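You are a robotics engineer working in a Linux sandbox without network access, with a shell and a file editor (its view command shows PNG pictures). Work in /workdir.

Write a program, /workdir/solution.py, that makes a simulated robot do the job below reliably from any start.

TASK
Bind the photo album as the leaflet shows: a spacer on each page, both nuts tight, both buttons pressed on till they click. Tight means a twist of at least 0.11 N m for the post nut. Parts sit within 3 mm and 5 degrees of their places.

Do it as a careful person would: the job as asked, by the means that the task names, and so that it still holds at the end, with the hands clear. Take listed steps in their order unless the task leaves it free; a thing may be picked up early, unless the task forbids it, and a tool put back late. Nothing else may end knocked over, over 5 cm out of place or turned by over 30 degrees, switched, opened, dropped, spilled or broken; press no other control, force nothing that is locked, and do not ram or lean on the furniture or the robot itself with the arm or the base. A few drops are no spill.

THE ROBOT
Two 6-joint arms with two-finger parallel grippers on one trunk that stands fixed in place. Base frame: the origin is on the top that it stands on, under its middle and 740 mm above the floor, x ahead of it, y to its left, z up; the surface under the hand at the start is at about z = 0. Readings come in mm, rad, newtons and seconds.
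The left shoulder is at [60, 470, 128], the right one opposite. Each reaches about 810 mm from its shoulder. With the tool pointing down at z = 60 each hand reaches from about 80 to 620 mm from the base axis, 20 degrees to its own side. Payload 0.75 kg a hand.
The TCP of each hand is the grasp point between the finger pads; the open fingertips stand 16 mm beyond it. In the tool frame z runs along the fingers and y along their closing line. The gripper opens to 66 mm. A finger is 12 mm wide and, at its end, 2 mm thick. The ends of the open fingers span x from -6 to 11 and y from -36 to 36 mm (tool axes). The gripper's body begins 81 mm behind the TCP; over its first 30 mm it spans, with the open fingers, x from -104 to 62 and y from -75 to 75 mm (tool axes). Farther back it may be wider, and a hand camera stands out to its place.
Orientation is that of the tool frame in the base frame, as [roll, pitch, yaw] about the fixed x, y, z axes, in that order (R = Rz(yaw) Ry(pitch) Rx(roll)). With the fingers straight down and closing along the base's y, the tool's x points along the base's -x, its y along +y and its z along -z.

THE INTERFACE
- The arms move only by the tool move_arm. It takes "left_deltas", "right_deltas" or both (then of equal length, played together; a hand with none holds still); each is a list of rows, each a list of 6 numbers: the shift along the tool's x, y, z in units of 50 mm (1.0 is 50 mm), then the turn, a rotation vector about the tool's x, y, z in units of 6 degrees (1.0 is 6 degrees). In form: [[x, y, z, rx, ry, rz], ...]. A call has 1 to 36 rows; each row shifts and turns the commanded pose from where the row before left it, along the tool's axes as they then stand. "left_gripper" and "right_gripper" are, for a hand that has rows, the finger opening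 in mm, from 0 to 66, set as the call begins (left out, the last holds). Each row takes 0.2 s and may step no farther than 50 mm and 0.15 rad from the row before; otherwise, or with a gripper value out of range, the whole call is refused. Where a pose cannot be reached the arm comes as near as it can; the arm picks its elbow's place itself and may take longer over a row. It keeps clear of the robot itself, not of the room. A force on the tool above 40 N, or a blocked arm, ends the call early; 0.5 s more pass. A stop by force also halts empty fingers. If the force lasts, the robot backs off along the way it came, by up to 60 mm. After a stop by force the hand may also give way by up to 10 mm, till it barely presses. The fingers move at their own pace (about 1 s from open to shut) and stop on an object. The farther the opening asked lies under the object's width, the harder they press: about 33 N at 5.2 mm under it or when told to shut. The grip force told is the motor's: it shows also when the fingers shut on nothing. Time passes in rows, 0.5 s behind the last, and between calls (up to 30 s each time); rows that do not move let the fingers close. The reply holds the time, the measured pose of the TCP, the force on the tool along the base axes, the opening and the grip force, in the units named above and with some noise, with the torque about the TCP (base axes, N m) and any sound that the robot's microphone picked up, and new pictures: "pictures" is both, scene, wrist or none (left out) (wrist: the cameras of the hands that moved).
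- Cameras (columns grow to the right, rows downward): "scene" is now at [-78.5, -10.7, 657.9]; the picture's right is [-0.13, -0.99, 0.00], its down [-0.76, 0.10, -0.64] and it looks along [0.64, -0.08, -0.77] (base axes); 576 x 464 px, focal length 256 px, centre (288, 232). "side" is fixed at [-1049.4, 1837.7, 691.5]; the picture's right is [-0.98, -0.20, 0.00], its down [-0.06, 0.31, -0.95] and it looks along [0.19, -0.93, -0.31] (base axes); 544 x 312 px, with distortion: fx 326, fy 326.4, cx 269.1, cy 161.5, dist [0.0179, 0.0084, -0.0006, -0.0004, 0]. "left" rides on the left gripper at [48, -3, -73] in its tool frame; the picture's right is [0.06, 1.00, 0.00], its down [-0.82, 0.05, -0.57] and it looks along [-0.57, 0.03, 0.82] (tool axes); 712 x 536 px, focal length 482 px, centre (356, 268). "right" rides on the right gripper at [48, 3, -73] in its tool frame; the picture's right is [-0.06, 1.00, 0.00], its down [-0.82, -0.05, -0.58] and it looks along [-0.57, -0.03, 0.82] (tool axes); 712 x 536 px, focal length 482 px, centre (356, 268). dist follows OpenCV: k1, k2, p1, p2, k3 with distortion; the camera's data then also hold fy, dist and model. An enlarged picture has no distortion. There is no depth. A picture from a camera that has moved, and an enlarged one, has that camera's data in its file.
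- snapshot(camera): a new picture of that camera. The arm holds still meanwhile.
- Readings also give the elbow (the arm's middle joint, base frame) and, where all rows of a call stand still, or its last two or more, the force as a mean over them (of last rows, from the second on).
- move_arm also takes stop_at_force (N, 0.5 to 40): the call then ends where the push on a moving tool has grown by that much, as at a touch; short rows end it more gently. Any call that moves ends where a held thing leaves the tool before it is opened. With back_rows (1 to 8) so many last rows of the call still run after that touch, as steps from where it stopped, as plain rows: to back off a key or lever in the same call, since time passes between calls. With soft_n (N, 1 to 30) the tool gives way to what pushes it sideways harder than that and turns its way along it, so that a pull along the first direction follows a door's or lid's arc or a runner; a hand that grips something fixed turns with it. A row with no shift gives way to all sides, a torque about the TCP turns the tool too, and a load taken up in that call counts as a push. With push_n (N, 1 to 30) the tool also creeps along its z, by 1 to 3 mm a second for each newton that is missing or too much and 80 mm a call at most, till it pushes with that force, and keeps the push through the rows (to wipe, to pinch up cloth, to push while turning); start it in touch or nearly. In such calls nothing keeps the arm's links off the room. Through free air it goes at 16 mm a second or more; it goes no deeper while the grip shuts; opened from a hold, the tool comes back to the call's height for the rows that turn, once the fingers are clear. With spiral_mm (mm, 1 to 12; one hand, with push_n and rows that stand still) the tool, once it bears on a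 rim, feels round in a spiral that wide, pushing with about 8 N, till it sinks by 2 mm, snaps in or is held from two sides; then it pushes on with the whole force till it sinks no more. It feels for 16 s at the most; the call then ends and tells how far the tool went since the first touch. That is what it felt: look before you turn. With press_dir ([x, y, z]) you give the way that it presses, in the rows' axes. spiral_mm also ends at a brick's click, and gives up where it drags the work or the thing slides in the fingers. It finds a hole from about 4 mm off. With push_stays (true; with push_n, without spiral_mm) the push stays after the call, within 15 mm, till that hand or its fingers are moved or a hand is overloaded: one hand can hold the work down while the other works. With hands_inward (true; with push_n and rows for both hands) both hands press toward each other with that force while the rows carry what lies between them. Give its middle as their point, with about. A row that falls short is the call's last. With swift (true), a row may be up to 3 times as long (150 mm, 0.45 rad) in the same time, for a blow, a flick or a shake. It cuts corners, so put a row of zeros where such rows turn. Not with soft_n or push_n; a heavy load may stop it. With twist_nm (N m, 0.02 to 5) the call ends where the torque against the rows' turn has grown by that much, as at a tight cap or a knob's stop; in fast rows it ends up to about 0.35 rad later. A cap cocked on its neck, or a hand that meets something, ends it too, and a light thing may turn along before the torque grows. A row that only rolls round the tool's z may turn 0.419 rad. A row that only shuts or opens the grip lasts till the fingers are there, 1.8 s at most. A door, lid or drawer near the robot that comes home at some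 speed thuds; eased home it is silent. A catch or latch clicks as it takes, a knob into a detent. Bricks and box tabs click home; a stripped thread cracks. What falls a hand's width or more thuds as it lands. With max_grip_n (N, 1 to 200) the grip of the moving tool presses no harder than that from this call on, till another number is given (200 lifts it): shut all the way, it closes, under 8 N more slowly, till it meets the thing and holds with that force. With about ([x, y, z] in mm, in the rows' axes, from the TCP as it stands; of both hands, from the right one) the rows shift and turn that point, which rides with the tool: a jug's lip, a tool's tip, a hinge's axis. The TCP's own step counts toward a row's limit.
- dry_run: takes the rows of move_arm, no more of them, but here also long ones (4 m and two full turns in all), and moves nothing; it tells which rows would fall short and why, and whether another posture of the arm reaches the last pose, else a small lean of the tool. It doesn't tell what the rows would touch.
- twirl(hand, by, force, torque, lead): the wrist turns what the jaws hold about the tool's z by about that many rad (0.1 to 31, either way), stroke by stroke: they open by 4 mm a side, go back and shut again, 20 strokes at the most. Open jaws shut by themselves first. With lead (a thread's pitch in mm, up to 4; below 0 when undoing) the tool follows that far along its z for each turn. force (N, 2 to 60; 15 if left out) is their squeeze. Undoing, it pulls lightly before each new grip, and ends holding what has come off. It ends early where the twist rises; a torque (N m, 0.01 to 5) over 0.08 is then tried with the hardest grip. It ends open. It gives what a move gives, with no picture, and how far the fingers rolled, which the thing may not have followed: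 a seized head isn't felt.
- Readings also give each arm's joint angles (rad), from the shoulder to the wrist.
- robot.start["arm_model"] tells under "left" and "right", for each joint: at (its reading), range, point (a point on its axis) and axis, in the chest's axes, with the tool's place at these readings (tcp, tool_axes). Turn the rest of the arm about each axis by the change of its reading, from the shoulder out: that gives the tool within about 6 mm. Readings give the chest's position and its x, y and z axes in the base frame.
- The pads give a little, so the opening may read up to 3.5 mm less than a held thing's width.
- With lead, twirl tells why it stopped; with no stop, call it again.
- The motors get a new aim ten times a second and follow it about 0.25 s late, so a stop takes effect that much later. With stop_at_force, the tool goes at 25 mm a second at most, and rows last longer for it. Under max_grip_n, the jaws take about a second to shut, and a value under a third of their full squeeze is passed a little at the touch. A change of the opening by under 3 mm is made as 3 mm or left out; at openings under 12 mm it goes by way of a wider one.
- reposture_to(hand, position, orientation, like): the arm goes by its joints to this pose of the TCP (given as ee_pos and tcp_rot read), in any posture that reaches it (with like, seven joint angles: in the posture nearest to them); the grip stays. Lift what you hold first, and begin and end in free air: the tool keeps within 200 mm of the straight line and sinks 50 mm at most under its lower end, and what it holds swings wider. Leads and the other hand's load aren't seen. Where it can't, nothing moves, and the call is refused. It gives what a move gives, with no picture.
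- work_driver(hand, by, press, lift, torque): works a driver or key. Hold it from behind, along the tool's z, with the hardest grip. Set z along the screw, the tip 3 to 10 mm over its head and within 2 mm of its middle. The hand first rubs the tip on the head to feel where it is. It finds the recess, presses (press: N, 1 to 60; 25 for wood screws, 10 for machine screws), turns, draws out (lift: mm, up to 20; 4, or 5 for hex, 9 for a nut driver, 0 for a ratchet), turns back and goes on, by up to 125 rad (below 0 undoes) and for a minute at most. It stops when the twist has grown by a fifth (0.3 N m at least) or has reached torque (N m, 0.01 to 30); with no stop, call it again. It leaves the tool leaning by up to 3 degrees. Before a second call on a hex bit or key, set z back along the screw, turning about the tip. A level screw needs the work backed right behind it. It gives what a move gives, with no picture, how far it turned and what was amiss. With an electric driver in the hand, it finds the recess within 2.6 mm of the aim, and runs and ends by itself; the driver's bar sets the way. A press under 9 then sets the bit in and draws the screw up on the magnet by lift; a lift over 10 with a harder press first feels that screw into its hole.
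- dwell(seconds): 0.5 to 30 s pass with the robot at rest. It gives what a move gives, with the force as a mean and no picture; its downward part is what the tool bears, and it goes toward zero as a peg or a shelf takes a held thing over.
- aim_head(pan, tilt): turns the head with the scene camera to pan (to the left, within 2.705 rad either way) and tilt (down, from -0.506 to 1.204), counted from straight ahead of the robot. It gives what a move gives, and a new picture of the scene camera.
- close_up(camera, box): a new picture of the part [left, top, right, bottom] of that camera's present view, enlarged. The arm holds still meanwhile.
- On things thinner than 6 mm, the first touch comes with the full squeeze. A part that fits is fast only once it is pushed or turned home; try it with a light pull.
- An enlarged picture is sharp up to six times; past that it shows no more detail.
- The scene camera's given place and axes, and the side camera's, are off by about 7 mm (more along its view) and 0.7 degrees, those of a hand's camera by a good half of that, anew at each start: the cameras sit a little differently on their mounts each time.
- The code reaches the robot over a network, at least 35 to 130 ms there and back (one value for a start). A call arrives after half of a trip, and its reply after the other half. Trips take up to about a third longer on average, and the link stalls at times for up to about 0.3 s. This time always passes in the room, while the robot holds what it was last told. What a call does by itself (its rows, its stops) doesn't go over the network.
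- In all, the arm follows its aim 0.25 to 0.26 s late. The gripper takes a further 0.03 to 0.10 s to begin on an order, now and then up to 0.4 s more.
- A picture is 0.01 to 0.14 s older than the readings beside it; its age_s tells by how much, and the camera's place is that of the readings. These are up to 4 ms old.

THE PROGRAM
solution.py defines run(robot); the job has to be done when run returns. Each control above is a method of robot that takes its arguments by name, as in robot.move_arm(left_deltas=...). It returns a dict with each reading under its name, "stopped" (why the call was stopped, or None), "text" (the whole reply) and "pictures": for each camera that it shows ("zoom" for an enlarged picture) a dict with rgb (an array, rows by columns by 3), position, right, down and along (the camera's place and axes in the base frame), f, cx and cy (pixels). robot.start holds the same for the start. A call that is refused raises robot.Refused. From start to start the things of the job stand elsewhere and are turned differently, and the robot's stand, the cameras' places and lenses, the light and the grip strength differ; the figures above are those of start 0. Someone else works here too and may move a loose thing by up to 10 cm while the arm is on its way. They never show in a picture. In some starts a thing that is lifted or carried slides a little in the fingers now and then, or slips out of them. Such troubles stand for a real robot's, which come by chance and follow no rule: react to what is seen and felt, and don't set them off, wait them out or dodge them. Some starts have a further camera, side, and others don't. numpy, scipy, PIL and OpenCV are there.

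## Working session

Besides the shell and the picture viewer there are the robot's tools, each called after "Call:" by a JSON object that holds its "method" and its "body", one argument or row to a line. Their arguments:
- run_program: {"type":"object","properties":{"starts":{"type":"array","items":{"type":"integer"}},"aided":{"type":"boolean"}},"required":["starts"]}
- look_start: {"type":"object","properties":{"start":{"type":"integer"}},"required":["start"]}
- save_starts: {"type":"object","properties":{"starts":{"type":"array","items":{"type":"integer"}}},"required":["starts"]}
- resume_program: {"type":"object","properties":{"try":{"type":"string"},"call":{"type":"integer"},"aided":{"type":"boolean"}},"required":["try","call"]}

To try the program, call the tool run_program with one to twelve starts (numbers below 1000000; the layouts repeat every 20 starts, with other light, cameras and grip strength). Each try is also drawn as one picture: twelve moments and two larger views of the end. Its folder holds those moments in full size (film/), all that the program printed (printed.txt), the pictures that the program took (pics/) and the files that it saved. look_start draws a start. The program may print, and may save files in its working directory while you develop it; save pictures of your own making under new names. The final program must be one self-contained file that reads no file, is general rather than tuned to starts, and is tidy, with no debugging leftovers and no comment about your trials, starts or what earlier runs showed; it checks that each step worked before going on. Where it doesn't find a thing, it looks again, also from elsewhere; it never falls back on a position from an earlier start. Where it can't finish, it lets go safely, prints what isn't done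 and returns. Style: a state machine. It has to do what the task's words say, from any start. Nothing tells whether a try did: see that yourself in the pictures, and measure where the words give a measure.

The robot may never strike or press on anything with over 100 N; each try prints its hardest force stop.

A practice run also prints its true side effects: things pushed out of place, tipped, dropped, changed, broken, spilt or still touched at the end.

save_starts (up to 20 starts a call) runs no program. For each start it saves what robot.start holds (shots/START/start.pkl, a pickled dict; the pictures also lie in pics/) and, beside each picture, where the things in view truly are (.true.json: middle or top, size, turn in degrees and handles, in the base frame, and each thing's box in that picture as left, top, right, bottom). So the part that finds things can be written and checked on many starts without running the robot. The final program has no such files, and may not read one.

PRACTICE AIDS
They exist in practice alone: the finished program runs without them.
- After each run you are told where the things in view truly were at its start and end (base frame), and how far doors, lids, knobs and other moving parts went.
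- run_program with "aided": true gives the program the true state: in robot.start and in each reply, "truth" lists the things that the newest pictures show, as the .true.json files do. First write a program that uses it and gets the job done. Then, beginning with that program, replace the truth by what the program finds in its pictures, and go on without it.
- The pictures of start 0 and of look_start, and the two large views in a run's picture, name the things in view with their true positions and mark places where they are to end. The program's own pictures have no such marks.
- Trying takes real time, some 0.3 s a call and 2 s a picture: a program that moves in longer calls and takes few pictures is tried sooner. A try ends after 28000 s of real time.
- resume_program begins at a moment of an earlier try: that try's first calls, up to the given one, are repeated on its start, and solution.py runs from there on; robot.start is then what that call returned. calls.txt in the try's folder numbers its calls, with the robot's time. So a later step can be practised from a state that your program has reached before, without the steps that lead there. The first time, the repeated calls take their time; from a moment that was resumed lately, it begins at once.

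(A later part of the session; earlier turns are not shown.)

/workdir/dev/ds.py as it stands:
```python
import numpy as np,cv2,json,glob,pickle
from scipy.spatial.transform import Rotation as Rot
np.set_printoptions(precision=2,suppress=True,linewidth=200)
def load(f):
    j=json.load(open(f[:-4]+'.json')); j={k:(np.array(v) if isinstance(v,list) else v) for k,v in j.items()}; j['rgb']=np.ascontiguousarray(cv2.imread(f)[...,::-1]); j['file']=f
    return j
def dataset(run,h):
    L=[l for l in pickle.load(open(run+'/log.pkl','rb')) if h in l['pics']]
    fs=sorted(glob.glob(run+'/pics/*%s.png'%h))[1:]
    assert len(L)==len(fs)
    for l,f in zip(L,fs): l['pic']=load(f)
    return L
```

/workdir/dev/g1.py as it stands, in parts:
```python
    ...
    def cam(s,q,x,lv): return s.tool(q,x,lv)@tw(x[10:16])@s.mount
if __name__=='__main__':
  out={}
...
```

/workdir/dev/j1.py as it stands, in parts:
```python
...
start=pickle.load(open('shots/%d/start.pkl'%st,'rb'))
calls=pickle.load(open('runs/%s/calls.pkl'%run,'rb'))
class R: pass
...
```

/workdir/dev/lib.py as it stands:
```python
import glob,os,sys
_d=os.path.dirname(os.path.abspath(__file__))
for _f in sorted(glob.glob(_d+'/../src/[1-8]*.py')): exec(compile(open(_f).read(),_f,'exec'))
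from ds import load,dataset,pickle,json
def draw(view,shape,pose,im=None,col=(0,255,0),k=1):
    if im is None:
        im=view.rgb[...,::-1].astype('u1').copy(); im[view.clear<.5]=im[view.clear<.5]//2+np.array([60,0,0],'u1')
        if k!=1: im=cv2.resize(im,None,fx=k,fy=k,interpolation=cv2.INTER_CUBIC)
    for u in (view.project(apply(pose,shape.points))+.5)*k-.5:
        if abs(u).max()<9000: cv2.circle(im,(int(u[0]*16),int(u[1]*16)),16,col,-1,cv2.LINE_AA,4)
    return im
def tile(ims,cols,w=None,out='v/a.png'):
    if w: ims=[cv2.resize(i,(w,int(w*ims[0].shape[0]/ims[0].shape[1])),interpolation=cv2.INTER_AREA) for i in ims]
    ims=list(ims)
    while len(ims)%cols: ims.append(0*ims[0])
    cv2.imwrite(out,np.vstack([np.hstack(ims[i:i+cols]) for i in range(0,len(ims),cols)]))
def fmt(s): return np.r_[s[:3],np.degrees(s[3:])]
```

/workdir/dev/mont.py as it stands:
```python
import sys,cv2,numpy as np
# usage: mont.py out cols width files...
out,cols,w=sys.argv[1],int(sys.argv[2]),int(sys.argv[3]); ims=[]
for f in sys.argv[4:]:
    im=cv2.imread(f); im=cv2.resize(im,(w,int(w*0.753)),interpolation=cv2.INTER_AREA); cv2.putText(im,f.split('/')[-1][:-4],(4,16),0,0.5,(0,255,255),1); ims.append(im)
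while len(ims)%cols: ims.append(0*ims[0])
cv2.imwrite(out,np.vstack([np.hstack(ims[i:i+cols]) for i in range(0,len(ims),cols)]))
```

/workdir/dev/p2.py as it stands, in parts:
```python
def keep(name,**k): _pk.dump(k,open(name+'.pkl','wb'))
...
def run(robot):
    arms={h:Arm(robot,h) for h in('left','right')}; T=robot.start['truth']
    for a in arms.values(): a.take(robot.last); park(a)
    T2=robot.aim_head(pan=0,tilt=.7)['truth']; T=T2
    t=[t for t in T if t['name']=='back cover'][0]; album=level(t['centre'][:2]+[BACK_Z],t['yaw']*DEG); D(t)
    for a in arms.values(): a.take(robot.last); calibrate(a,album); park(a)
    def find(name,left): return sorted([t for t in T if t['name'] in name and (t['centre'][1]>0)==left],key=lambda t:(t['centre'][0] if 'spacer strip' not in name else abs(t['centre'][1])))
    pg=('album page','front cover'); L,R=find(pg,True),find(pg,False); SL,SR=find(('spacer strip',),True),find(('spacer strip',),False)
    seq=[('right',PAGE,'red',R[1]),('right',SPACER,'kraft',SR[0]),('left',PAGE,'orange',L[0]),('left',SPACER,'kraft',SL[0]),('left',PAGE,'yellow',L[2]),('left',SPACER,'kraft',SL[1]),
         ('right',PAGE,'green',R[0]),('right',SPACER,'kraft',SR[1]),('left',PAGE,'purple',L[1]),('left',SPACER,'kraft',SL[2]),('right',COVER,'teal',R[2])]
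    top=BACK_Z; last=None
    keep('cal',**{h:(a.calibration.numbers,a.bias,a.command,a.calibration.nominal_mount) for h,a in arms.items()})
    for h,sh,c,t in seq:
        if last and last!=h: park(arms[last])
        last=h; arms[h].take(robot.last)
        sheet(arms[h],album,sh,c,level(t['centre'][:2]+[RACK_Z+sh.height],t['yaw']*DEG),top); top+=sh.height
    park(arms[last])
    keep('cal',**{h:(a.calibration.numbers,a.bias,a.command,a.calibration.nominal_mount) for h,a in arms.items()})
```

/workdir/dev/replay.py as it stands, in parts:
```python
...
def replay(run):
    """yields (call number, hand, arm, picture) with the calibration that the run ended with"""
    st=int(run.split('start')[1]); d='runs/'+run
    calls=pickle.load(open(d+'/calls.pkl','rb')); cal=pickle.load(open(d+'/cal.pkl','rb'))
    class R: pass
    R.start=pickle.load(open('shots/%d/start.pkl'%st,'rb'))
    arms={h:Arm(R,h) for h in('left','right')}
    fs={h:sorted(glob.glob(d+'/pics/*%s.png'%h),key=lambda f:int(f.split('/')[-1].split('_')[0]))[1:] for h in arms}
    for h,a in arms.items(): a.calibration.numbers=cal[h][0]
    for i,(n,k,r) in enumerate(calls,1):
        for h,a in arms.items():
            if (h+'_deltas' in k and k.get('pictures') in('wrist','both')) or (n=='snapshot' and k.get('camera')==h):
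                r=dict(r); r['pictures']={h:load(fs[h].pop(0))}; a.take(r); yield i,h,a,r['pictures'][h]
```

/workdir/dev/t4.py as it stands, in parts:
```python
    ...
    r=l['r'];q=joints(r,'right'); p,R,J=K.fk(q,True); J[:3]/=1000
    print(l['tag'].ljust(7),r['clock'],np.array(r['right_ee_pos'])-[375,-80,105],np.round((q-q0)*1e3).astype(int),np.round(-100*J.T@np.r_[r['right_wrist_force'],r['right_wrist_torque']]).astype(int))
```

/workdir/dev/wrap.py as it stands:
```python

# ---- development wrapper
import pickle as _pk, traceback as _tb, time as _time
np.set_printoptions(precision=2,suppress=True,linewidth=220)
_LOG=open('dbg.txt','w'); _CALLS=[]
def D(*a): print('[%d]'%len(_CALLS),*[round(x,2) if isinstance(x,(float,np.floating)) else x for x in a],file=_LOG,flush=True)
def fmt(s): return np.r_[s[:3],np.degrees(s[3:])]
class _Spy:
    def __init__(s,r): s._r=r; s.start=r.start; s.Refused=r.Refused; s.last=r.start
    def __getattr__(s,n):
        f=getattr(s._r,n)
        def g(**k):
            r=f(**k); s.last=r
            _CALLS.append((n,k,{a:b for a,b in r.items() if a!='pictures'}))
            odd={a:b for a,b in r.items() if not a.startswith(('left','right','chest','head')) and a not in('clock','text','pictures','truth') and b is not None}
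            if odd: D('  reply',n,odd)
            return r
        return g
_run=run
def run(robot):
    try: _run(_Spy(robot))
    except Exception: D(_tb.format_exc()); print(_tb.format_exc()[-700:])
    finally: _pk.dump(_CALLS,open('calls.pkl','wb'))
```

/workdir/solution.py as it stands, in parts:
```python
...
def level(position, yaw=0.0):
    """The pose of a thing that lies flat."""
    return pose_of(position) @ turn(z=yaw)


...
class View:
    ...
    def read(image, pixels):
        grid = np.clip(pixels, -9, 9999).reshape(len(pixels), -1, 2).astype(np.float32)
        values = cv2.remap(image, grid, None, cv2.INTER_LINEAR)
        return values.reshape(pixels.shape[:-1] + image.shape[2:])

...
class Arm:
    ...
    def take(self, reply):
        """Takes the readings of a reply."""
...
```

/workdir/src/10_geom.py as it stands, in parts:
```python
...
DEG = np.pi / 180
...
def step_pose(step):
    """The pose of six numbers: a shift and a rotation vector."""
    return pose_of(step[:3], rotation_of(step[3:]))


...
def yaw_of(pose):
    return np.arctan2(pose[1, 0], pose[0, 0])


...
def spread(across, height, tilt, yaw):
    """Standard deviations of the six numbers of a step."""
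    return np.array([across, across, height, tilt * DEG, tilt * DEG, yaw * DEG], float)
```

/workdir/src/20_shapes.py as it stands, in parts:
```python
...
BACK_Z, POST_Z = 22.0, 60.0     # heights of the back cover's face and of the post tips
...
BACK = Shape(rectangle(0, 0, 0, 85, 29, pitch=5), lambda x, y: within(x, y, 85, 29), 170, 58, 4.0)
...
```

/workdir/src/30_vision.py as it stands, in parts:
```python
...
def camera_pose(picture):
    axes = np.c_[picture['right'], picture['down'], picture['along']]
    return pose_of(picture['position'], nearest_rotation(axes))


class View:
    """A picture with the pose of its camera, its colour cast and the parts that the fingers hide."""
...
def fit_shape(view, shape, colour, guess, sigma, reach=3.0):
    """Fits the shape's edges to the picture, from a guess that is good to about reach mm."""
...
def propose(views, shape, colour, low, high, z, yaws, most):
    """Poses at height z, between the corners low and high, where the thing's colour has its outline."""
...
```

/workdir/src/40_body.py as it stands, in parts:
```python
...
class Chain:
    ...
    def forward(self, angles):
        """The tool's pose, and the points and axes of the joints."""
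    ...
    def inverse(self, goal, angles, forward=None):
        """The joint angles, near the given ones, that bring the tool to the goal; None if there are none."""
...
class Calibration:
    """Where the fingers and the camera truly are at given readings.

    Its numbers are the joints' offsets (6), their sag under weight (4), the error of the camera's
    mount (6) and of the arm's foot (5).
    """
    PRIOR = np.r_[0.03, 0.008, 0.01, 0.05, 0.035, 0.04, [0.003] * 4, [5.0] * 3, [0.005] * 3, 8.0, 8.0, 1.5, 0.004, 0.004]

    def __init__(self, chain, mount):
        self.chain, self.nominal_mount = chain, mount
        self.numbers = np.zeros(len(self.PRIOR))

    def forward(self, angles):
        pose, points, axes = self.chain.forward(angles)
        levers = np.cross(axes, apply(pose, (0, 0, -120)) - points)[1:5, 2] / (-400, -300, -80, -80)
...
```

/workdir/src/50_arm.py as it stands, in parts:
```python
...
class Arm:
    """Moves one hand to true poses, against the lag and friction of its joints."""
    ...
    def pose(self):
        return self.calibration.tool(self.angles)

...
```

Call:
{"method": "run_program", "body": {
  "starts": [18,8,1],
  "aided": true
}}

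```text
start 18: the program ran to its end; ended at 8 s after 5 calls; force stops 0; side effects: none; picture: runs/012_start18/film.png
truly, at the start (base frame, mm): album page middle [360.0, -282.0, 19.0], turned -90.0 degrees; spacer strip middle [405.0, 392.0, 18.0], turned 0.0 degrees; album page middle [270.0, 222.0, 19.0], turned -90.0 degrees; spacer strip middle [405.0, 362.0, 18.0], turned 0.0 degrees; album page middle [450.0, 222.0, 19.0], turned -90.0 degrees; spacer strip middle [405.0, 332.0, 18.0], turned 0.0 degrees; album page middle [270.0, -282.0, 19.0], turned -90.0 degrees; spacer strip middle [405.0, -398.0, 18.0], turned 0.0 degrees; album page middle [360.0, 222.0, 19.0], turned -90.0 degrees; spacer strip middle [405.0, -440.0, 18.0], turned 0.0 degrees; front cover middle [450.0, -282.0, 21.0], turned -90.0 degrees; post nut middle [292.0, 370.0, 14.0], turned -90.0 degrees; post nut middle [173.0, 207.0, 7.0], turned -127.0 degrees; snap button middle [335.0, -479.0, 6.0], turned -57.0 degrees; snap button middle [165.0, -231.0, 6.0], turned -179.0 degrees; right page board middle [360.0, -330.0, 8.0], turned -90.0 degrees
truly, at the end (base frame, mm): album page middle [360.0, -282.0, 19.0], turned -90.0 degrees; spacer strip middle [405.0, 392.0, 18.0], turned 0.0 degrees; album page middle [270.0, 222.0, 19.0], turned -90.0 degrees; spacer strip middle [405.0, 362.0, 18.0], turned 0.0 degrees; album page middle [450.0, 222.0, 19.0], turned -90.0 degrees; spacer strip middle [405.0, 332.0, 18.0], turned 0.0 degrees; album page middle [270.0, -282.0, 19.0], turned -90.0 degrees; spacer strip middle [405.0, -398.0, 18.0], turned 0.0 degrees; album page middle [360.0, 222.0, 19.0], turned -90.0 degrees; spacer strip middle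 [405.0, -440.0, 18.0], turned 0.0 degrees; front cover middle [450.0, -282.0, 21.0], turned -90.0 degrees; post nut middle [292.0, 370.0, 14.0], turned -90.0 degrees; post nut middle [173.0, 207.0, 7.0], turned -127.0 degrees; snap button middle [335.0, -479.0, 6.0], turned -57.0 degrees; snap button middle [165.0, -231.0, 6.0], turned -179.0 degrees; right page board middle [360.0, -330.0, 8.0], turned -90.0 degrees
Traceback (most recent call last):
  File "solution.py", line 679, in run
    try: _run(_Spy(robot))
         ~~~~^^^^^^^^^^^^^
  File "solution.py", line 645, in run
    t=[t for t in T if t['name']=='back cover'][0]; album=level(t['centre'][:2]+[BACK_Z],t['yaw']*DEG); D(t)
      ~~~~~~~~~~~~~~~~~~~~~~~~~~~~~~~~~~~~~~~~~^^^
IndexError: list index out of range

start 8: the program ran to its end; ended at 7 s after 5 calls; force stops 0; side effects: none; picture: runs/012_start8/film.png
truly, at the start (base frame, mm): album page middle [350.0, -235.0, 19.0], turned -87.0 degrees; spacer strip middle [405.0, 433.0, 18.0], turned 1.0 degrees; album page middle [274.0, 260.0, 19.0], turned -89.0 degrees; spacer strip middle [406.0, 403.0, 18.0], turned 1.0 degrees; album page middle [454.0, 264.0, 19.0], turned -89.0 degrees; spacer strip middle [407.0, 373.0, 18.0], turned 1.0 degrees; album page middle [260.0, -239.0, 19.0], turned -87.0 degrees; spacer strip middle [401.0, -348.0, 18.0], turned 3.0 degrees; album page middle [364.0, 262.0, 19.0], turned -89.0 degrees; spacer strip middle [403.0, -390.0, 18.0], turned 3.0 degrees; front cover middle [440.0, -230.0, 21.0], turned -87.0 degrees; post nut middle [293.0, 409.0, 14.0], turned -89.0 degrees; post nut middle [216.0, 279.0, 9.0], turned 17.0 degrees; snap button middle [290.0, -433.0, 10.0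], turned 106.0 degrees; snap button middle [52.0, -165.0, 6.0], turned 67.0 degrees; back cover middle [375.0, 20.0, 39.0], turned -90.0 degrees
truly, at the end (base frame, mm): album page middle [350.0, -235.0, 19.0], turned -87.0 degrees; spacer strip middle [405.0, 433.0, 18.0], turned 1.0 degrees; album page middle [274.0, 260.0, 19.0], turned -89.0 degrees; spacer strip middle [406.0, 403.0, 18.0], turned 1.0 degrees; album page middle [454.0, 264.0, 19.0], turned -89.0 degrees; spacer strip middle [407.0, 373.0, 18.0], turned 1.0 degrees; album page middle [260.0, -239.0, 19.0], turned -87.0 degrees; spacer strip middle [401.0, -348.0, 18.0], turned 3.0 degrees; album page middle [364.0, 262.0, 19.0], turned -89.0 degrees; spacer strip middle [403.0, -390.0, 18.0], turned 3.0 degrees; front cover middle [440.0, -230.0, 21.0], turned -87.0 degrees; post nut middle [293.0, 409.0, 14.0], turned -89.0 degrees; post nut middle [216.0, 279.0, 9.0], turned 17.0 degrees; snap button middle [290.0, -433.0, 10.0], turned 106.0 degrees; snap button middle [52.0, -165.0, 6.0], turned 67.0 degrees; left page board middle [363.0, 310.0, 8.0], turned -89.0 degrees
Traceback (most recent call last):
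  File "solution.py", line 679, in run
    try: _run(_Spy(robot))
         ~~~~^^^^^^^^^^^^^
  File "solution.py", line 645, in run
    t=[t for t in T if t['name']=='back cover'][0]; album=level(t['centre'][:2]+[BACK_Z],t['yaw']*DEG); D(t)
      ~~~~~~~~~~~~~~~~~~~~~~~~~~~~~~~~~~~~~~~~~^^^
IndexError: list index out of range

start 1: the program ran to its end; ended at 8 s after 5 calls; force stops 0; side effects: none; picture: runs/012_start1/film.png
truly, at the start (base frame, mm): album page middle [306.0, -205.0, 19.0], turned -87.0 degrees; spacer strip middle [359.0, 467.0, 18.0], turned 0.0 degrees; album page middle [225.0, 297.0, 19.0], turned -90.0 degrees; spacer strip middle [359.0, 437.0, 18.0], turned 0.0 degrees; album page middle [405.0, 298.0, 19.0], turned -90.0 degrees; spacer strip middle [359.0, 407.0, 18.0], turned 0.0 degrees; album page middle [217.0, -210.0, 19.0], turned -87.0 degrees; spacer strip middle [357.0, -319.0, 18.0], turned 3.0 degrees; album page middle [315.0, 297.0, 19.0], turned -90.0 degrees; spacer strip middle [360.0, -361.0, 18.0], turned 3.0 degrees; front cover middle [396.0, -200.0, 21.0], turned -87.0 degrees; post nut middle [246.0, 445.0, 14.0], turned -90.0 degrees; post nut middle [34.0, 226.0, 7.0], turned 50.0 degrees; snap button middle [248.0, -348.0, 13.0], turned -87.0 degrees; snap button middle [60.0, -181.0, 6.0], turned 9.0 degrees; back cover middle [325.0, 20.0, 39.0], turned -90.0 degrees
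truly, at the end (base frame, mm): album page middle [306.0, -205.0, 19.0], turned -87.0 degrees; spacer strip middle [359.0, 467.0, 18.0], turned 0.0 degrees; album page middle [225.0, 297.0, 19.0], turned -90.0 degrees; spacer strip middle [359.0, 437.0, 18.0], turned 0.0 degrees; album page middle [405.0, 298.0, 19.0], turned -90.0 degrees; spacer strip middle [359.0, 407.0, 18.0], turned 0.0 degrees; album page middle [217.0, -210.0, 19.0], turned -87.0 degrees; spacer strip middle [357.0, -319.0, 18.0], turned 3.0 degrees; album page middle [315.0, 297.0, 19.0], turned -90.0 degrees; spacer strip middle [360.0, -361.0, 18.0], turned 3.0 degrees; front cover middle [396.0, -200.0, 21.0], turned -87.0 degrees; post nut middle [246.0, 445.0, 14.0], turned -90.0 degrees; post nut middle [34.0, 226.0, 7.0], turned 50.0 degrees; snap button middle [248.0, -348.0, 13.0], turned -87.0 degrees; snap button middle [60.0, -181.0, 6.0], turned 9.0 degrees; left page board middle [314.0, 345.0, 8.0], turned -90.0 degrees
Traceback (most recent call last):
  File "solution.py", line 679, in run
    try: _run(_Spy(robot))
         ~~~~^^^^^^^^^^^^^
  File "solution.py", line 645, in run
    t=[t for t in T if t['name']=='back cover'][0]; album=level(t['centre'][:2]+[BACK_Z],t['yaw']*DEG); D(t)
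      ~~~~~~~~~~~~~~~~~~~~~~~~~~~~~~~~~~~~~~~~~^^^
IndexError: list index out of range
```

```bash
cd /workdir && cat > dev/s1.py <<'EOF'
from lib import *
import time
TR={1:(325,20),6:(325,20),8:(375,20),10:(375,20)}
fs=[(f,int(f.split('start')[1].split('/')[0])) for f in sorted(glob.glob('runs/0*/pics/*scene.png')) if '/000_' not in f]
fs+=[('shots/%d/pics/000_scene.png'%i,i) for i in range(60)]
for f,st in fs:
    p=load(f); v=View(p,camera_pose(p)); t=time.time()
    P=propose([v],BACK,'white',(200,-200),(500,200),BACK_Z,np.arange(-110,-69,5)*DEG,2)
    tr=np.array(TR.get(st%20,(375,-30)))
    if not P: print(f,'none'); continue
    g=fit_shape(v,BACK,'white',P[0][1],spread(5,.1,.05,5),6)
    print(f[:28],[(round(s,2),(q[:2,3]-tr).round().tolist()) for s,q in P],'fit %.2f %d %.2f'%(g.support,g.count,g.off_colour),g.pose[:2,3]-tr,round(np.degrees(yaw_of(g.pose)),1))
EOF
OMP_NUM_THREADS=1 python3 dev/s1.py | cut -c1-130 | awk 'NR<=14 || NR%3==0'
```

```text
runs/002_start0/pics/001_sce [(0.87, [4.0, -2.0]), (0.45, [4.0, 67.0])] fit 0.98 88 0.02 [ 3.14 -2.61] -90.2
runs/002_start0/pics/002_sce [(0.87, [6.0, -0.0]), (0.45, [6.0, -66.0])] fit 0.98 88 0.02 [ 6.94 -0.75] -90.3
runs/012_start1/pics/006_sce [(0.81, [-2.0, 16.0]), (0.44, [-2.0, -48.0])] fit 0.98 88 0.03 [-1.63 15.52] -90.1
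runs/012_start18/pics/006_sc [(0.58, [18.0, 4.0]), (0.33, [18.0, 67.0])] fit 0.99 89 0.04 [18.69  2.95] -88.7
runs/012_start8/pics/006_sce [(0.43, [5.0, 6.0]), (0.3, [5.0, 70.0])] fit 0.98 88 0.10 [ 5.35 -0.68] -90.0
shots/0/pics/000_scene.png [(0.86, [4.0, -2.0]), (0.45, [4.0, -68.0])] fit 0.99 89 0.04 [ 3.17 -2.52] -90.3
shots/1/pics/000_scene.png [(0.77, [-2.0, 12.0]), (0.41, [-4.0, -50.0])] fit 0.99 89 0.03 [-2.21 12.99] -90.7
shots/2/pics/000_scene.png [(0.6, [0.0, -2.0]), (0.32, [0.0, -65.0])] fit 1.00 90 0.06 [ 0.54 -1.86] -89.2
shots/3/pics/000_scene.png [(0.79, [4.0, -8.0]), (0.43, [4.0, -71.0])] fit 1.00 90 0.02 [ 3.08 -7.84] -90.0
shots/4/pics/000_scene.png [(0.78, [4.0, -2.0]), (0.43, [4.0, -65.0])] fit 0.98 88 0.03 [ 4.29 -1.59] -90.2
shots/5/pics/000_scene.png [(0.77, [11.0, 10.0]), (0.4, [12.0, 73.0])] fit 0.98 88 0.03 [11.93 10.44] -90.2
shots/6/pics/000_scene.png [(0.75, [4.0, 5.0]), (0.37, [6.0, 74.0])] fit 0.99 89 0.03 [4.57 4.64] -90.3
shots/7/pics/000_scene.png [(0.64, [-2.0, 8.0]), (0.38, [-4.0, 72.0])] fit 0.98 88 0.05 [-2.73  8.33] -89.0
shots/8/pics/000_scene.png [(0.45, [11.0, 6.0]), (0.32, [11.0, 70.0])] fit 0.98 88 0.08 [10.98  1.24] -89.7
shots/9/pics/000_scene.png [(0.63, [2.0, -4.0]), (0.34, [2.0, 60.0])] fit 0.98 88 0.05 [ 1.83 -2.72] -89.3
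shots/12/pics/000_scene.png [(0.77, [-7.0, 16.0]), (0.41, [-7.0, 79.0])] fit 0.99 89 0.05 [-6.51 16.06] -89.5
shots/15/pics/000_scene.png [(0.24, [122.0, 229.0]), (0.19, [38.0, 222.0])] fit 0.29 26 0.10 [126.54 234.44] -92.7
shots/18/pics/000_scene.png [(0.57, [20.0, 7.0]), (0.32, [20.0, 79.0])] fit 0.98 88 0.04 [20.79  5.66] -89.0
shots/21/pics/000_scene.png [(0.59, [8.0, 5.0]), (0.38, [142.0, -145.0])] fit 0.98 88 0.06 [8.02 3.77] -89.3
shots/24/pics/000_scene.png [(0.66, [8.0, -8.0]), (0.4, [8.0, 55.0])] fit 0.86 77 0.06 [ 9.13 -6.86] -89.6
shots/27/pics/000_scene.png [(0.77, [-18.0, -8.0]), (0.39, [-18.0, 55.0])] fit 1.00 90 0.04 [-17.32  -7.2 ] -91.0
shots/30/pics/000_scene.png [(0.76, [-8.0, -8.0]), (0.38, [-8.0, 54.0])] fit 0.98 88 0.07 [-8.07 -7.92] -90.5
shots/33/pics/000_scene.png [(0.37, [12.0, 8.0]), (0.24, [12.0, 74.0])] fit 0.91 82 0.09 [13.61  2.56] -89.7
shots/36/pics/000_scene.png [(0.39, [8.0, 16.0]), (0.34, [-80.0, -42.0])] fit 0.98 88 0.10 [6.93 8.72] -90.1
shots/39/pics/000_scene.png [(0.41, [-2.0, 22.0]), (0.3, [65.0, -58.0])] fit 0.98 88 0.11 [-2.07 13.97] -89.9
shots/42/pics/000_scene.png [(0.29, [16.0, 8.0]), (0.25, [95.0, 229.0])] fit 0.99 89 0.11 [21.49  1.52] -89.8
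shots/45/pics/000_scene.png [(0.61, [10.0, -10.0]), (0.32, [10.0, 54.0])] fit 0.98 88 0.07 [  9.54 -10.58] -89.7
shots/48/pics/000_scene.png [(0.74, [6.0, 2.0]), (0.43, [6.0, 65.0])] fit 0.98 88 0.03 [6.54 1.81] -90.0
shots/51/pics/000_scene.png [(0.62, [11.0, 4.0]), (0.35, [11.0, 76.0])] fit 0.93 84 0.03 [11.83  1.22] -88.8
shots/54/pics/000_scene.png [(0.68, [-7.0, 8.0]), (0.41, [-7.0, 72.0])] fit 0.98 88 0.07 [-6.77  8.15] -89.5
shots/57/pics/000_scene.png [(0.65, [17.0, 12.0]), (0.34, [16.0, 74.0])] fit 0.98 88 0.03 [16.47 11.24] -89.5
```

```bash
cd /workdir && python3 dev/mont.py v/a.png 3 576 runs/012_start*/pics/00[1-9]_scene.png; ls runs/012_start18/pics
```

```text
000_left.json
000_left.png
000_right.json
000_right.png
000_scene.json
000_scene.png
000_side.json
000_side.png
006_scene.json
006_scene.png
```

View /workdir/v/a.png

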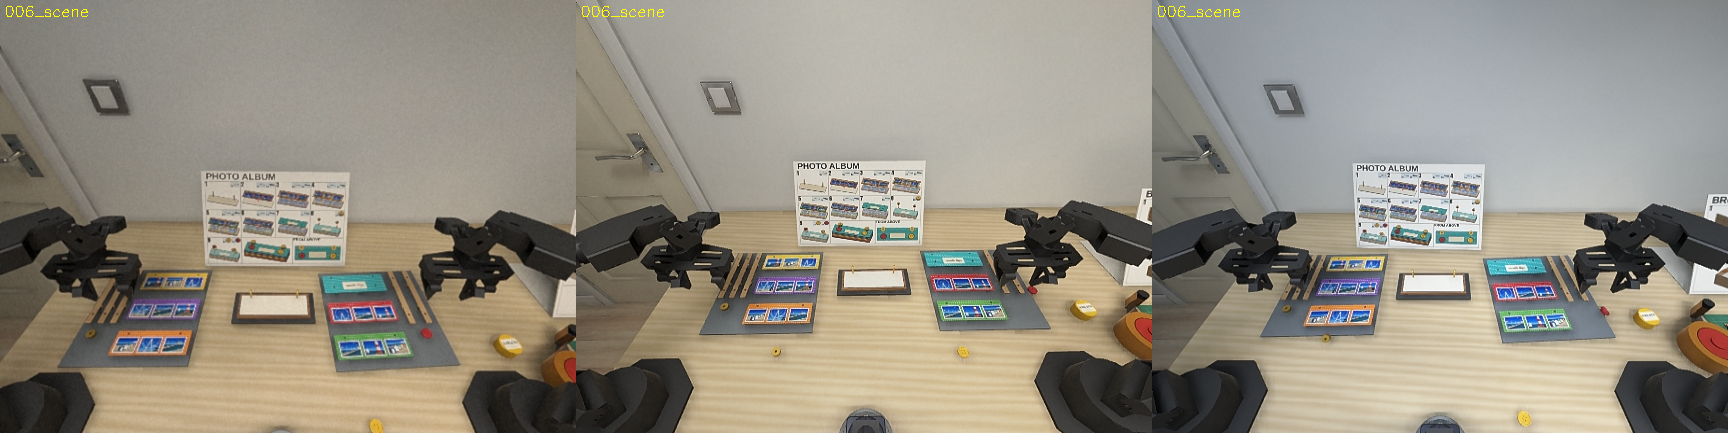

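```bash
cd /workdir && python3 - <<'EOF'
s=open('dev/p2.py').read()
a=s.index("    T2=robot.aim_head"); b=s.index("    for a in arms.values(): a.take(robot.last); calibrate")
s=s[:a]+"""    p=robot.aim_head(pan=0,tilt=.9)['pictures']['scene']; v=View(p,camera_pose(p))
    P=propose([v],BACK,'white',(200,-200),(500,200),BACK_Z,np.arange(-110,-69,5)*DEG,1); g=fit_shape(v,BACK,'white',P[0][1],spread(5,.1,.05,5),6)
    album=level(np.r_[g.pose[:2,3],BACK_Z],yaw_of(g.pose)); D('album',album[:3,3],yaw_of(album)/DEG)
    true=min([(375,-30),(375,20),(325,20)],key=lambda c:norm(album[:2,3]-c)); E=album@inv(level(np.r_[true,BACK_Z],-np.pi/2))
"""+s[b:]
s=s.replace("album,sh,c,level(","album,sh,c,E@level(")
s=s.replace("keep('cal',","keep('cal',album=album,E=E,")
open('dev/p2.py','w').write(s)
s=open('src/40_body.py').read()
s=s.replace("8.0, 8.0, 1.5","15.0, 15.0, 1.5")
open('src/40_body.py','w').write(s)
EOF
cat src/[1-5]*.py dev/p2.py dev/wrap.py > solution.py; python3 -c "import ast;ast.parse(open('solution.py').read())"
```

```text
(no output)
```

Call:
{"method": "run_program", "body": {
  "starts": [18,8,1],
  "aided": true
}}

```text
start 18: the program ran to its end; ended at 491 s after 299 calls; force stops 0; side effects: none; picture: runs/013_start18/film.png
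truly, at the start (base frame, mm): album page middle [360.0, -282.0, 19.0], turned -90.0 degrees; spacer strip middle [405.0, 392.0, 18.0], turned 0.0 degrees; album page middle [270.0, 222.0, 19.0], turned -90.0 degrees; spacer strip middle [405.0, 362.0, 18.0], turned 0.0 degrees; album page middle [450.0, 222.0, 19.0], turned -90.0 degrees; spacer strip middle [405.0, 332.0, 18.0], turned 0.0 degrees; album page middle [270.0, -282.0, 19.0], turned -90.0 degrees; spacer strip middle [405.0, -398.0, 18.0], turned 0.0 degrees; album page middle [360.0, 222.0, 19.0], turned -90.0 degrees; spacer strip middle [405.0, -440.0, 18.0], turned 0.0 degrees; front cover middle [450.0, -282.0, 21.0], turned -90.0 degrees; post nut middle [292.0, 370.0, 14.0], turned -90.0 degrees; post nut middle [173.0, 207.0, 7.0], turned -127.0 degrees; snap button middle [335.0, -479.0, 6.0], turned -57.0 degrees; snap button middle [165.0, -231.0, 6.0], turned -179.0 degrees; right page board middle [360.0, -330.0, 8.0], turned -90.0 degrees
truly, at the end (base frame, mm): album page middle [374.0, -31.0, 24.0], turned -90.0 degrees; spacer strip middle [397.0, -30.0, 45.0], turned -90.0 degrees; album page middle [374.0, -30.0, 29.0], turned -90.0 degrees; spacer strip middle [396.0, -30.0, 35.0], turned -90.0 degrees; album page middle [374.0, -30.0, 34.0], turned -90.0 degrees; spacer strip middle [397.0, -30.0, 30.0], turned -90.0 degrees; album page middle [374.0, -30.0, 39.0], turned -90.0 degrees; spacer strip middle [396.0, -31.0, 25.0], turned 90.0 degrees; album page middle [375.0, -31.0, 44.0], turned -90.0 degrees; spacer strip middle [396.0, -30.0, 40.0], turned 90.0 degrees; front cover middle [375.0, -31.0, 51.0], turned -90.0 degrees; post nut middle [292.0, 370.0, 14.0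], turned -90.0 degrees; post nut middle [173.0, 207.0, 7.0], turned -127.0 degrees; snap button middle [335.0, -479.0, 6.0], turned -57.0 degrees; snap button middle [165.0, -231.0, 6.0], turned -179.0 degrees; right page board middle [360.0, -330.0, 8.0], turned -90.0 degrees

start 8: the program ran to its end; ended at 504 s after 312 calls; force stops 0; side effects: none; picture: runs/013_start8/film.png
truly, at the start (base frame, mm): album page middle [350.0, -235.0, 19.0], turned -87.0 degrees; spacer strip middle [405.0, 433.0, 18.0], turned 1.0 degrees; album page middle [274.0, 260.0, 19.0], turned -89.0 degrees; spacer strip middle [406.0, 403.0, 18.0], turned 1.0 degrees; album page middle [454.0, 264.0, 19.0], turned -89.0 degrees; spacer strip middle [407.0, 373.0, 18.0], turned 1.0 degrees; album page middle [260.0, -239.0, 19.0], turned -87.0 degrees; spacer strip middle [401.0, -348.0, 18.0], turned 3.0 degrees; album page middle [364.0, 262.0, 19.0], turned -89.0 degrees; spacer strip middle [403.0, -390.0, 18.0], turned 3.0 degrees; front cover middle [440.0, -230.0, 21.0], turned -87.0 degrees; post nut middle [293.0, 409.0, 14.0], turned -89.0 degrees; post nut middle [216.0, 279.0, 9.0], turned 17.0 degrees; snap button middle [290.0, -433.0, 10.0], turned 106.0 degrees; snap button middle [52.0, -165.0, 6.0], turned 67.0 degrees; back cover middle [375.0, 20.0, 39.0], turned -90.0 degrees
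truly, at the end (base frame, mm): album page middle [375.0, 19.0, 24.0], turned -90.0 degrees; spacer strip middle [397.0, 20.0, 45.0], turned -90.0 degrees; album page middle [375.0, 20.0, 29.0], turned -90.0 degrees; spacer strip middle [396.0, 20.0, 35.0], turned -90.0 degrees; album page middle [375.0, 20.0, 34.0], turned -90.0 degrees; spacer strip middle [397.0, 20.0, 30.0], turned -90.0 degrees; album page middle [374.0, 19.0, 39.0], turned -90.0 degrees; spacer strip middle [397.0, 20.0, 25.0], turned 90.0 degrees; album page middle [375.0, 20.0, 44.0], turned -90.0 degrees; spacer strip middle [396.0, 19.0, 40.0], turned 90.0 degrees; front cover middle [375.0, 20.0, 51.0], turned -90.0 degrees; post nut middle [293.0, 409.0, 14.0], turned -89.0 degrees; post nut middle [216.0, 279.0, 9.0], turned 17.0 degrees; snap button middle [290.0, -433.0, 10.0], turned 106.0 degrees; snap button middle [52.0, -165.0, 6.0], turned 67.0 degrees; left page board middle [363.0, 310.0, 8.0], turned -89.0 degrees

start 1: the program ran to its end; ended at 517 s after 293 calls; force stops 0; side effects: none; picture: runs/013_start1/film.png
truly, at the start (base frame, mm): album page middle [306.0, -205.0, 19.0], turned -87.0 degrees; spacer strip middle [359.0, 467.0, 18.0], turned 0.0 degrees; album page middle [225.0, 297.0, 19.0], turned -90.0 degrees; spacer strip middle [359.0, 437.0, 18.0], turned 0.0 degrees; album page middle [405.0, 298.0, 19.0], turned -90.0 degrees; spacer strip middle [359.0, 407.0, 18.0], turned 0.0 degrees; album page middle [217.0, -210.0, 19.0], turned -87.0 degrees; spacer strip middle [357.0, -319.0, 18.0], turned 3.0 degrees; album page middle [315.0, 297.0, 19.0], turned -90.0 degrees; spacer strip middle [360.0, -361.0, 18.0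], turned 3.0 degrees; front cover middle [396.0, -200.0, 21.0], turned -87.0 degrees; post nut middle [246.0, 445.0, 14.0], turned -90.0 degrees; post nut middle [34.0, 226.0, 7.0], turned 50.0 degrees; snap button middle [248.0, -348.0, 13.0], turned -87.0 degrees; snap button middle [60.0, -181.0, 6.0], turned 9.0 degrees; back cover middle [325.0, 20.0, 39.0], turned -90.0 degrees
truly, at the end (base frame, mm): album page middle [325.0, 20.0, 24.0], turned -91.0 degrees; spacer strip middle [347.0, 20.0, 45.0], turned -90.0 degrees; album page middle [325.0, 20.0, 29.0], turned -90.0 degrees; spacer strip middle [347.0, 19.0, 35.0], turned -90.0 degrees; album page middle [325.0, 20.0, 34.0], turned -90.0 degrees; spacer strip middle [347.0, 20.0, 30.0], turned -90.0 degrees; album page middle [325.0, 20.0, 39.0], turned -90.0 degrees; spacer strip middle [347.0, 20.0, 25.0], turned 90.0 degrees; album page middle [326.0, 20.0, 44.0], turned -90.0 degrees; spacer strip middle [347.0, 20.0, 40.0], turned 90.0 degrees; front cover middle [325.0, 20.0, 51.0], turned -90.0 degrees; post nut middle [246.0, 445.0, 14.0], turned -90.0 degrees; post nut middle [34.0, 226.0, 7.0], turned 50.0 degrees; snap button middle [248.0, -348.0, 13.0], turned -87.0 degrees; snap button middle [60.0, -181.0, 6.0], turned 9.0 degrees; left page board middle [314.0, 345.0, 8.0], turned -90.0 degrees
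```

```bash
cd /workdir && ls -l --time-style=full-iso runs/013_*/dbg.txt | cut -c30-; for r in runs/013_*; do echo $r; grep -c STALL $r/dbg.txt; grep -E "album|calib|skip|STALL|reply" $r/dbg.txt | cut -c1-200; done; grep -hE "push|STALL| in |holes|lower|placed|again" runs/013_start8/dbg.txt | cut -c1-120 | head -75
```

```text
9 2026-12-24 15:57:33.291484687 +0000 runs/013_start1/dbg.txt
9 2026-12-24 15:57:38.107484470 +0000 runs/013_start18/dbg.txt
9 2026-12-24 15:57:34.295484641 +0000 runs/013_start8/dbg.txt
runs/013_start1
6
[5] album [323.89  34.62  22.  ] -90.4
[14] calib [1.3  1.83 1.52 0.93 1.29 0.97 1.11 1.68 1.36] [ 0.53 -0.22  0.82 -0.44 -0.01  0.83] [ 2.85 -1.82 -6.61  0.05  0.19 -0.01] [ 5.24 15.83  0.54]
[25] calib [2.8  1.09 2.58 2.15 3.24 2.48 1.64 3.29 1.78] [-0.38 -0.19 -0.15 -0.08 -1.3   0.4 ] [ 2.1   1.08  0.17 -0.24  0.09  0.01] [-9.36 16.52  0.24]
[63] STALL
[71] STALL
[139] STALL
[148] STALL
[238] STALL
[263] STALL
runs/013_start18
3
[5] album [395.58 -24.72  22.  ] -88.32
[14] calib [2.15 3.03 4.96 1.93 1.12 1.05 2.4  0.97] [-0.8   0.32 -0.15 -3.77  1.51  0.51] [-2.52 -6.94 -0.18 -0.31 -0.46 -0.01] [ 7.05 -8.98 -0.36]
[25] calib [1.59 2.07 3.12 1.38 1.51 1.13 1.82 1.82 2.71] [ 1.72 -0.06 -0.02 -0.   -2.19 -2.02] [-5.97  0.57 -2.6   0.16  0.34 -0.03] [25.97 -4.56  0.29]
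[211] STALL
[218] STALL
[245] STALL
runs/013_start8
6
[5] album [382.08  19.97  22.  ] -89.79
[14] calib [1.18 0.95 2.32 1.48 1.64 0.66 1.03 1.36 4.52] [ 1.37  0.28 -0.59 -5.19 -2.38  2.08] [-0.16  0.02  0.08 -0.18 -0.09 -0.03] [-5.91 -6.39 -1.43]
[25] calib [5.92 1.5  1.44 2.62 2.86 2.44 1.87 3.56 2.89] [-0.2  -0.32  0.07  0.77 -0.18 -3.28] [-6.05 -3.96  3.73 -0.   -0.18 -0.05] [ 6.3  -0.86 -0.53]
[102] STALL
[137] STALL
[149] STALL
[215] STALL
[246] STALL
[272] STALL
[40]   push [-0.18 -1.3  -6.29 -0.2  -1.3  -6.43] [-3.6 -5.4  0.7]
[41] in 0.97 160 0.88 [ 0.02  0.02 -0.01 -0.06 -0.03 -0.02] w 57.1
[41]   holes [-0.28 -1.25 -6.57 -0.27 -1.25 -7.02]
[42]   lower -31.7 [  0.49  -0.51 -30.98   0.61  -0.51 -30.97] [0.5 0.1 1.8]
[45] placed 0.93 192 0.81 [ 0.8   0.17  0.   -0.31 -0.08  0.2 ]
[59]   push [ 0.38 -0.35 -2.58  0.41 -0.35 -2.24] [ 0.  -2.2  1. ]
[60]   push [-0.04 -0.58 -7.69  0.02 -0.58 -7.34] [2.  2.1 1.7]
[61] in 0.93 69 0.85 [ 0.3   0.02 -0.15 -1.65  0.11 -0.01] w 13.2
[61]   holes [ 0.02 -0.19 -8.01  0.1  -0.19 -7.9 ]
[62]   lower -26.36 [ -0.55   0.62 -21.48  -0.3    0.62 -21.1 ] [-3.3 -3.4  1.8]
[63]   lower -26.36 [  0.33   0.33 -22.38   0.59   0.33 -21.99] [-3.5 -3.7  0.8]
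[64]   lower -26.36 [  1.01   1.09 -23.61   0.79   1.09 -22.75] [-1.3 -1.9  1.9]
[67] placed 0.98 97 1.0 [-0.38 -0.2   0.62  0.01  0.34  0.39]
[84]   push [-0.43 -0.54 -5.38 -0.4  -0.54 -4.95] [ 0.  -1.3  1.3]
[85] in 0.96 164 0.8 [ 0.02 -0.   -0.01  0.05  0.03 -0.01] w 57.6
[85]   holes [-0.65 -0.62 -6.5  -0.64 -0.62 -6.38]
[86]   lower -28.4 [  0.51   0.29 -28.64   0.07   0.29 -29.15] [0.7 0.3 2.8]
[89] placed 0.95 196 0.96 [-0.6   0.14  0.15 -0.28 -0.02 -0.17]
[102]   push [ 1.41 -1.26  0.51  1.91 -1.25  1.72] [-1.2  2.3  6.9]
[102] STALL
[104] again 0.97 76 0.92 [ 0.12 -0.12 -0.52  0.09  0.25 -0.15] w 13.4
[114]   push [-0.88  1.28 -4.37 -0.76  1.28 -4.67] [ 0.4 -1.   0.8]
[115] in 0.89 70 0.89 [-0.42 -0.08  1.05 -0.95 -0.04  0.  ] w 13.4
[115]   holes [-1.02  1.69 -3.66 -0.91  1.7  -3.87]
[116]   lower -21.69 [ -0.53   1.02 -20.72  -0.78   1.02 -19.77] [ 0.2 -0.4  2.9]
[119] placed 0.99 97 1.0 [-0.28 -0.4   0.09 -0.34 -0.12 -0.31]
[137]   push [ 1.12 -2.01 -0.27  1.39 -2.    1.27] [ 0.5 -2.3  6.3]
[137] STALL
[139] again 0.99 168 1.0 [-0.05  0.12 -0.27  0.5   0.56  0.13] w 57.6
[149]   push [ 1.23 -0.87 -0.88  1.26 -0.87  0.15] [-0.9 -0.2  7. ]
[149] STALL
[151] again 0.96 165 0.96 [-0.    0.04 -0.15  0.53  0.41  0.04] w 57.6
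[154]   push [ 0.62 -0.25 -5.46  0.35 -0.25 -4.8 ] [0.4 0.2 0.8]
[155] in 0.96 164 0.96 [-0.04  0.04  0.12  0.38  0.12  0.05] w 57.6
[155]   holes [ 0.4   0.08 -5.32  0.37  0.08 -5.15]
[156]   lower -21.65 [  0.54   0.62 -19.22   1.     0.63 -18.04] [ 0.8 -2.4  2.4]
[159] placed 0.95 196 1.0 [-0.4   0.46  0.05 -0.41 -0.07  0.13]
[172]   push [-0.86  0.37 -6.25 -1.14  0.37 -6.29] [ 0.7 -0.2  2.1]
[173] in 0.75 58 0.85 [-0.01  0.05  0.01 -0.17 -0.04  0.04] w 13.4
[173]   holes [-0.64  0.25 -7.04 -0.86  0.25 -6.98]
[174]   lower -16.74 [ -0.4   -0.1  -16.28  -0.63  -0.1  -16.18] [-0.4 -1.   2.2]
[177] placed 1.0 98 1.0 [-0.9  -0.73  0.23 -0.48  0.17  0.09]
[192]   push [-0.58 -0.37 -8.56 -0.65 -0.38 -9.29] [-0.1 -0.1  2.1]
[193] in 0.99 164 1.0 [ 0.03 -0.01  0.02 -0.06 -0.06 -0.  ] w 57.6
[193]   holes [-0.69 -0.4  -8.7  -0.76 -0.4  -9.55]
[194]   lower -16.69 [ -0.32  -0.42 -18.67  -0.36  -0.43 -20.  ] [2.6 3.7 4.6]
[197] placed 0.98 202 0.96 [ 0.29  0.25  0.03 -0.07 -0.03  0.2 ]
[214]   push [-0.66 -0.2  -6.05 -0.7  -0.2  -5.73] [0.7 1.7 0.9]
[215] in 0.97 69 0.92 [-0.4  -0.08  3.02  0.2  -2.34 -0.13] w 13.4
[215]   holes [-0.73 -0.52 -5.67 -0.49 -0.63 -0.46]
[215] STALL
[217] again 0.99 70 0.96 [ 0.36 -0.03 -0.67 -0.22 -0.51  0.05] w 13.4
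[223]   push [ 0.49 -0.44 -4.39  0.2  -0.45 -4.01] [0.2 0.2 1.5]
[224] in 0.96 68 0.88 [-0.11  0.03  0.25  0.46  0.23  0.02] w 13.4
[224]   holes [ 0.45 -0.57 -4.09  0.13 -0.57 -4.21]
[225]   lower -12.05 [  0.25  -1.25 -14.49  -0.04  -1.25 -14.87] [7.9 9.1 0.7]
[228] placed 0.98 96 0.96 [-1.25  1.12  0.44 -0.12  0.22  0.09]
[246]   push [ 2.03 -2.86 -1.39  2.33 -2.85 -0.05] [ 0.1 -2.8  7.1]
[246] STALL
[248] again 0.96 165 1.0 [-0.12  0.29  0.47  1.92  0.5   0.28] w 57.4
[251]   push [-0.86  0.41 -5.17 -0.74  0.41 -5.  ] [ 0.7 -0.7  2.2]
[252] in 0.98 167 1.0 [-0.02  0.01 -0.01 -0.07  0.02 -0.01] w 57.4
[252]   holes [-0.84  0.54 -5.38 -0.74  0.54 -5.26]
[253]   lower -11.57 [-0.76  0.3  -9.8  -0.79  0.3  -9.67] [ 0.5 -1.1  1.6]
[256] placed 0.95 197 1.0 [-0.36 -0.19 -0.19 -0.36 -0.08  0.13]
[272]   push [ 2.22 -2.17 -0.2   1.97 -2.16  1.17] [ 4.3 -3.4 11.7]
[272] STALL
[274] again 0.95 75 0.96 [ 0.04  0.07 -0.29 -2.04  0.61  0.01] w 13.4
[281]   push [ 0.02 -0.73 -2.17 -0.04 -0.72 -1.52] [ 0.6 -0.9  2. ]
[282]   push [ 0.2  -0.92 -4.87  0.1  -0.92 -4.45] [ 0.3 -0.6  3.1]
[283] in 0.89 70 0.73 [ 0.01  0.03 -0.1   0.37 -0.03  0.03] w 13.4
[283]   holes [ 0.11 -0.93 -5.3   0.07 -0.93 -4.82]
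[286] placed 1.0 98 1.0 [-0.4  -0.38 -0.3  -0.23 -0.1  -0.02]
[304]   push [0.92 0.45 0.06 1.34 0.45 1.05] [1.1 1.6 2.2]
[305]   push [ 0.83  0.7  -2.64  1.27  0.7  -1.42] [1.7 1.5 3.6]
```

```bash
cd /workdir && cat > dev/j2.py <<'EOF'
from lib import *
np.set_printoptions(precision=1,suppress=True,linewidth=220)
def series(run):
    st=int(run.split('start')[1])
    class R: pass
    R.start=pickle.load(open('shots/%d/start.pkl'%st,'rb'))
    calls=pickle.load(open('runs/%s/calls.pkl'%run,'rb'))
    arms={h:Arm(R,h) for h in('left','right')}; out={h:[] for h in arms}
    for i,(n,k,r) in enumerate(calls,1):
        for h,a in arms.items():
            if h+'_deltas' not in k: continue
            a.take(r); rows=np.array(k[h+'_deltas'])
            if r['stopped']: a.command=a.read_pose
            else:
                for row in rows: a.command=a.command@step_pose(row*np.repeat([50,6*DEG],3))
            c=a.chain.inverse(a.command,a.angles)
            out[h].append(dict(i=i,n=int((abs(rows).sum(1)>0).sum()),t=r['clock'],c=c*1e3,q=a.angles*1e3,F=a.force,T=np.array(r[h+'_wrist_torque']),z=a.read_pose[2,3],J=a.chain.forward(a.angles)))
    return out
if __name__=='__main__':
  for run in sys.argv[1:]:
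    for h,S in series(run).items():
        q=np.array([s['q'] for s in S]); c=np.array([s['c'] for s in S]); n=np.array([s['n'] for s in S]); F=np.array([s['F'][2] for s in S])
        keep=n>0; q,c,n,F=q[keep],c[keep],n[keep],F[keep]
        dq=np.diff(q,axis=0); lag=(c-q)[1:]; n=n[1:]; F=F[1:]
        same=[];rev=[]
        for j in range(6):
            ok=(abs(dq[1:,j])>3)&(abs(dq[:-1,j])>3)&(F[1:]<4)&(F[:-1]<4)&(n[1:]<=5); s=np.sign(dq[1:,j]); d=np.diff(lag[:,j])
            a=ok&(s==np.sign(dq[:-1,j])); b=ok&~a
            same.append('%4.1f(%2d)'%(d[a].std(),a.sum())); rev.append('%4.1f+-%3.1f'%((d*s)[b].mean()/2,d[b].std() if 0 else (d*s)[b].std()))
        print(run,h[0],'same sd',*same,'| play',*rev)
EOF
OMP_NUM_THREADS=1 python3 dev/j2.py 011_start18 013_start18 013_start8 013_start1 2>&1 | grep -v Warn
```

```text
011_start18 l same sd  5.4( 4) 12.1(16) 11.6(25)  0.0( 1)  8.6(27)  5.5( 6) | play  3.4+-0.0 11.3+-5.3  4.9+-9.9  0.8+-2.6 -0.1+-7.2  2.6+-4.6
011_start18 r same sd  2.4( 2)  2.8(16)  5.8(19)  5.0( 4)  4.3(25)  9.9( 5) | play  3.1+-3.5  7.7+-3.1  8.5+-5.7  1.2+-2.7  2.8+-5.1  1.8+-5.3
013_start18 l same sd  9.0(10)  8.1(41)  7.1(50)  3.1( 4)  5.2(58)  7.3(15) | play  3.7+-4.8  9.3+-11.7  7.3+-12.4  0.3+-2.4  1.2+-8.3  0.6+-7.0
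013_start18 r same sd  2.4( 4)  4.3(38)  3.9(32)  0.0( 1)  5.6(41)  4.3(12) | play  3.1+-3.0  9.9+-4.2  8.6+-8.7  0.9+-2.6  0.6+-7.8  2.0+-7.3
013_start8 l same sd  5.0( 6)  3.3(46)  6.3(54)  3.2(10)  5.9(64)  7.0(19) | play  2.5+-2.0  9.8+-2.8  6.3+-5.2  0.8+-2.5  0.0+-6.3  1.4+-5.5
013_start8 r same sd  1.7( 6)  7.7(33)  5.8(45)  2.4( 3)  6.1(50)  5.2(16) | play  3.3+-2.9  9.0+-5.5  5.8+-13.8  1.2+-2.6 -0.2+-8.5  1.8+-7.1
013_start1 l same sd  4.2( 6)  4.7(47)  5.5(55)  3.4( 5)  5.3(59)  5.0(15) | play  3.9+-4.1  7.5+-7.1  8.9+-5.8  0.8+-3.7  2.4+-4.9  2.2+-6.6
013_start1 r same sd  1.9( 7)  5.9(41)  6.5(42)  0.0( 1)  6.3(46)  7.5(16) | play  5.0+-0.0  8.8+-4.7  8.5+-7.9  0.4+-2.6  1.4+-7.3  1.3+-4.7
```

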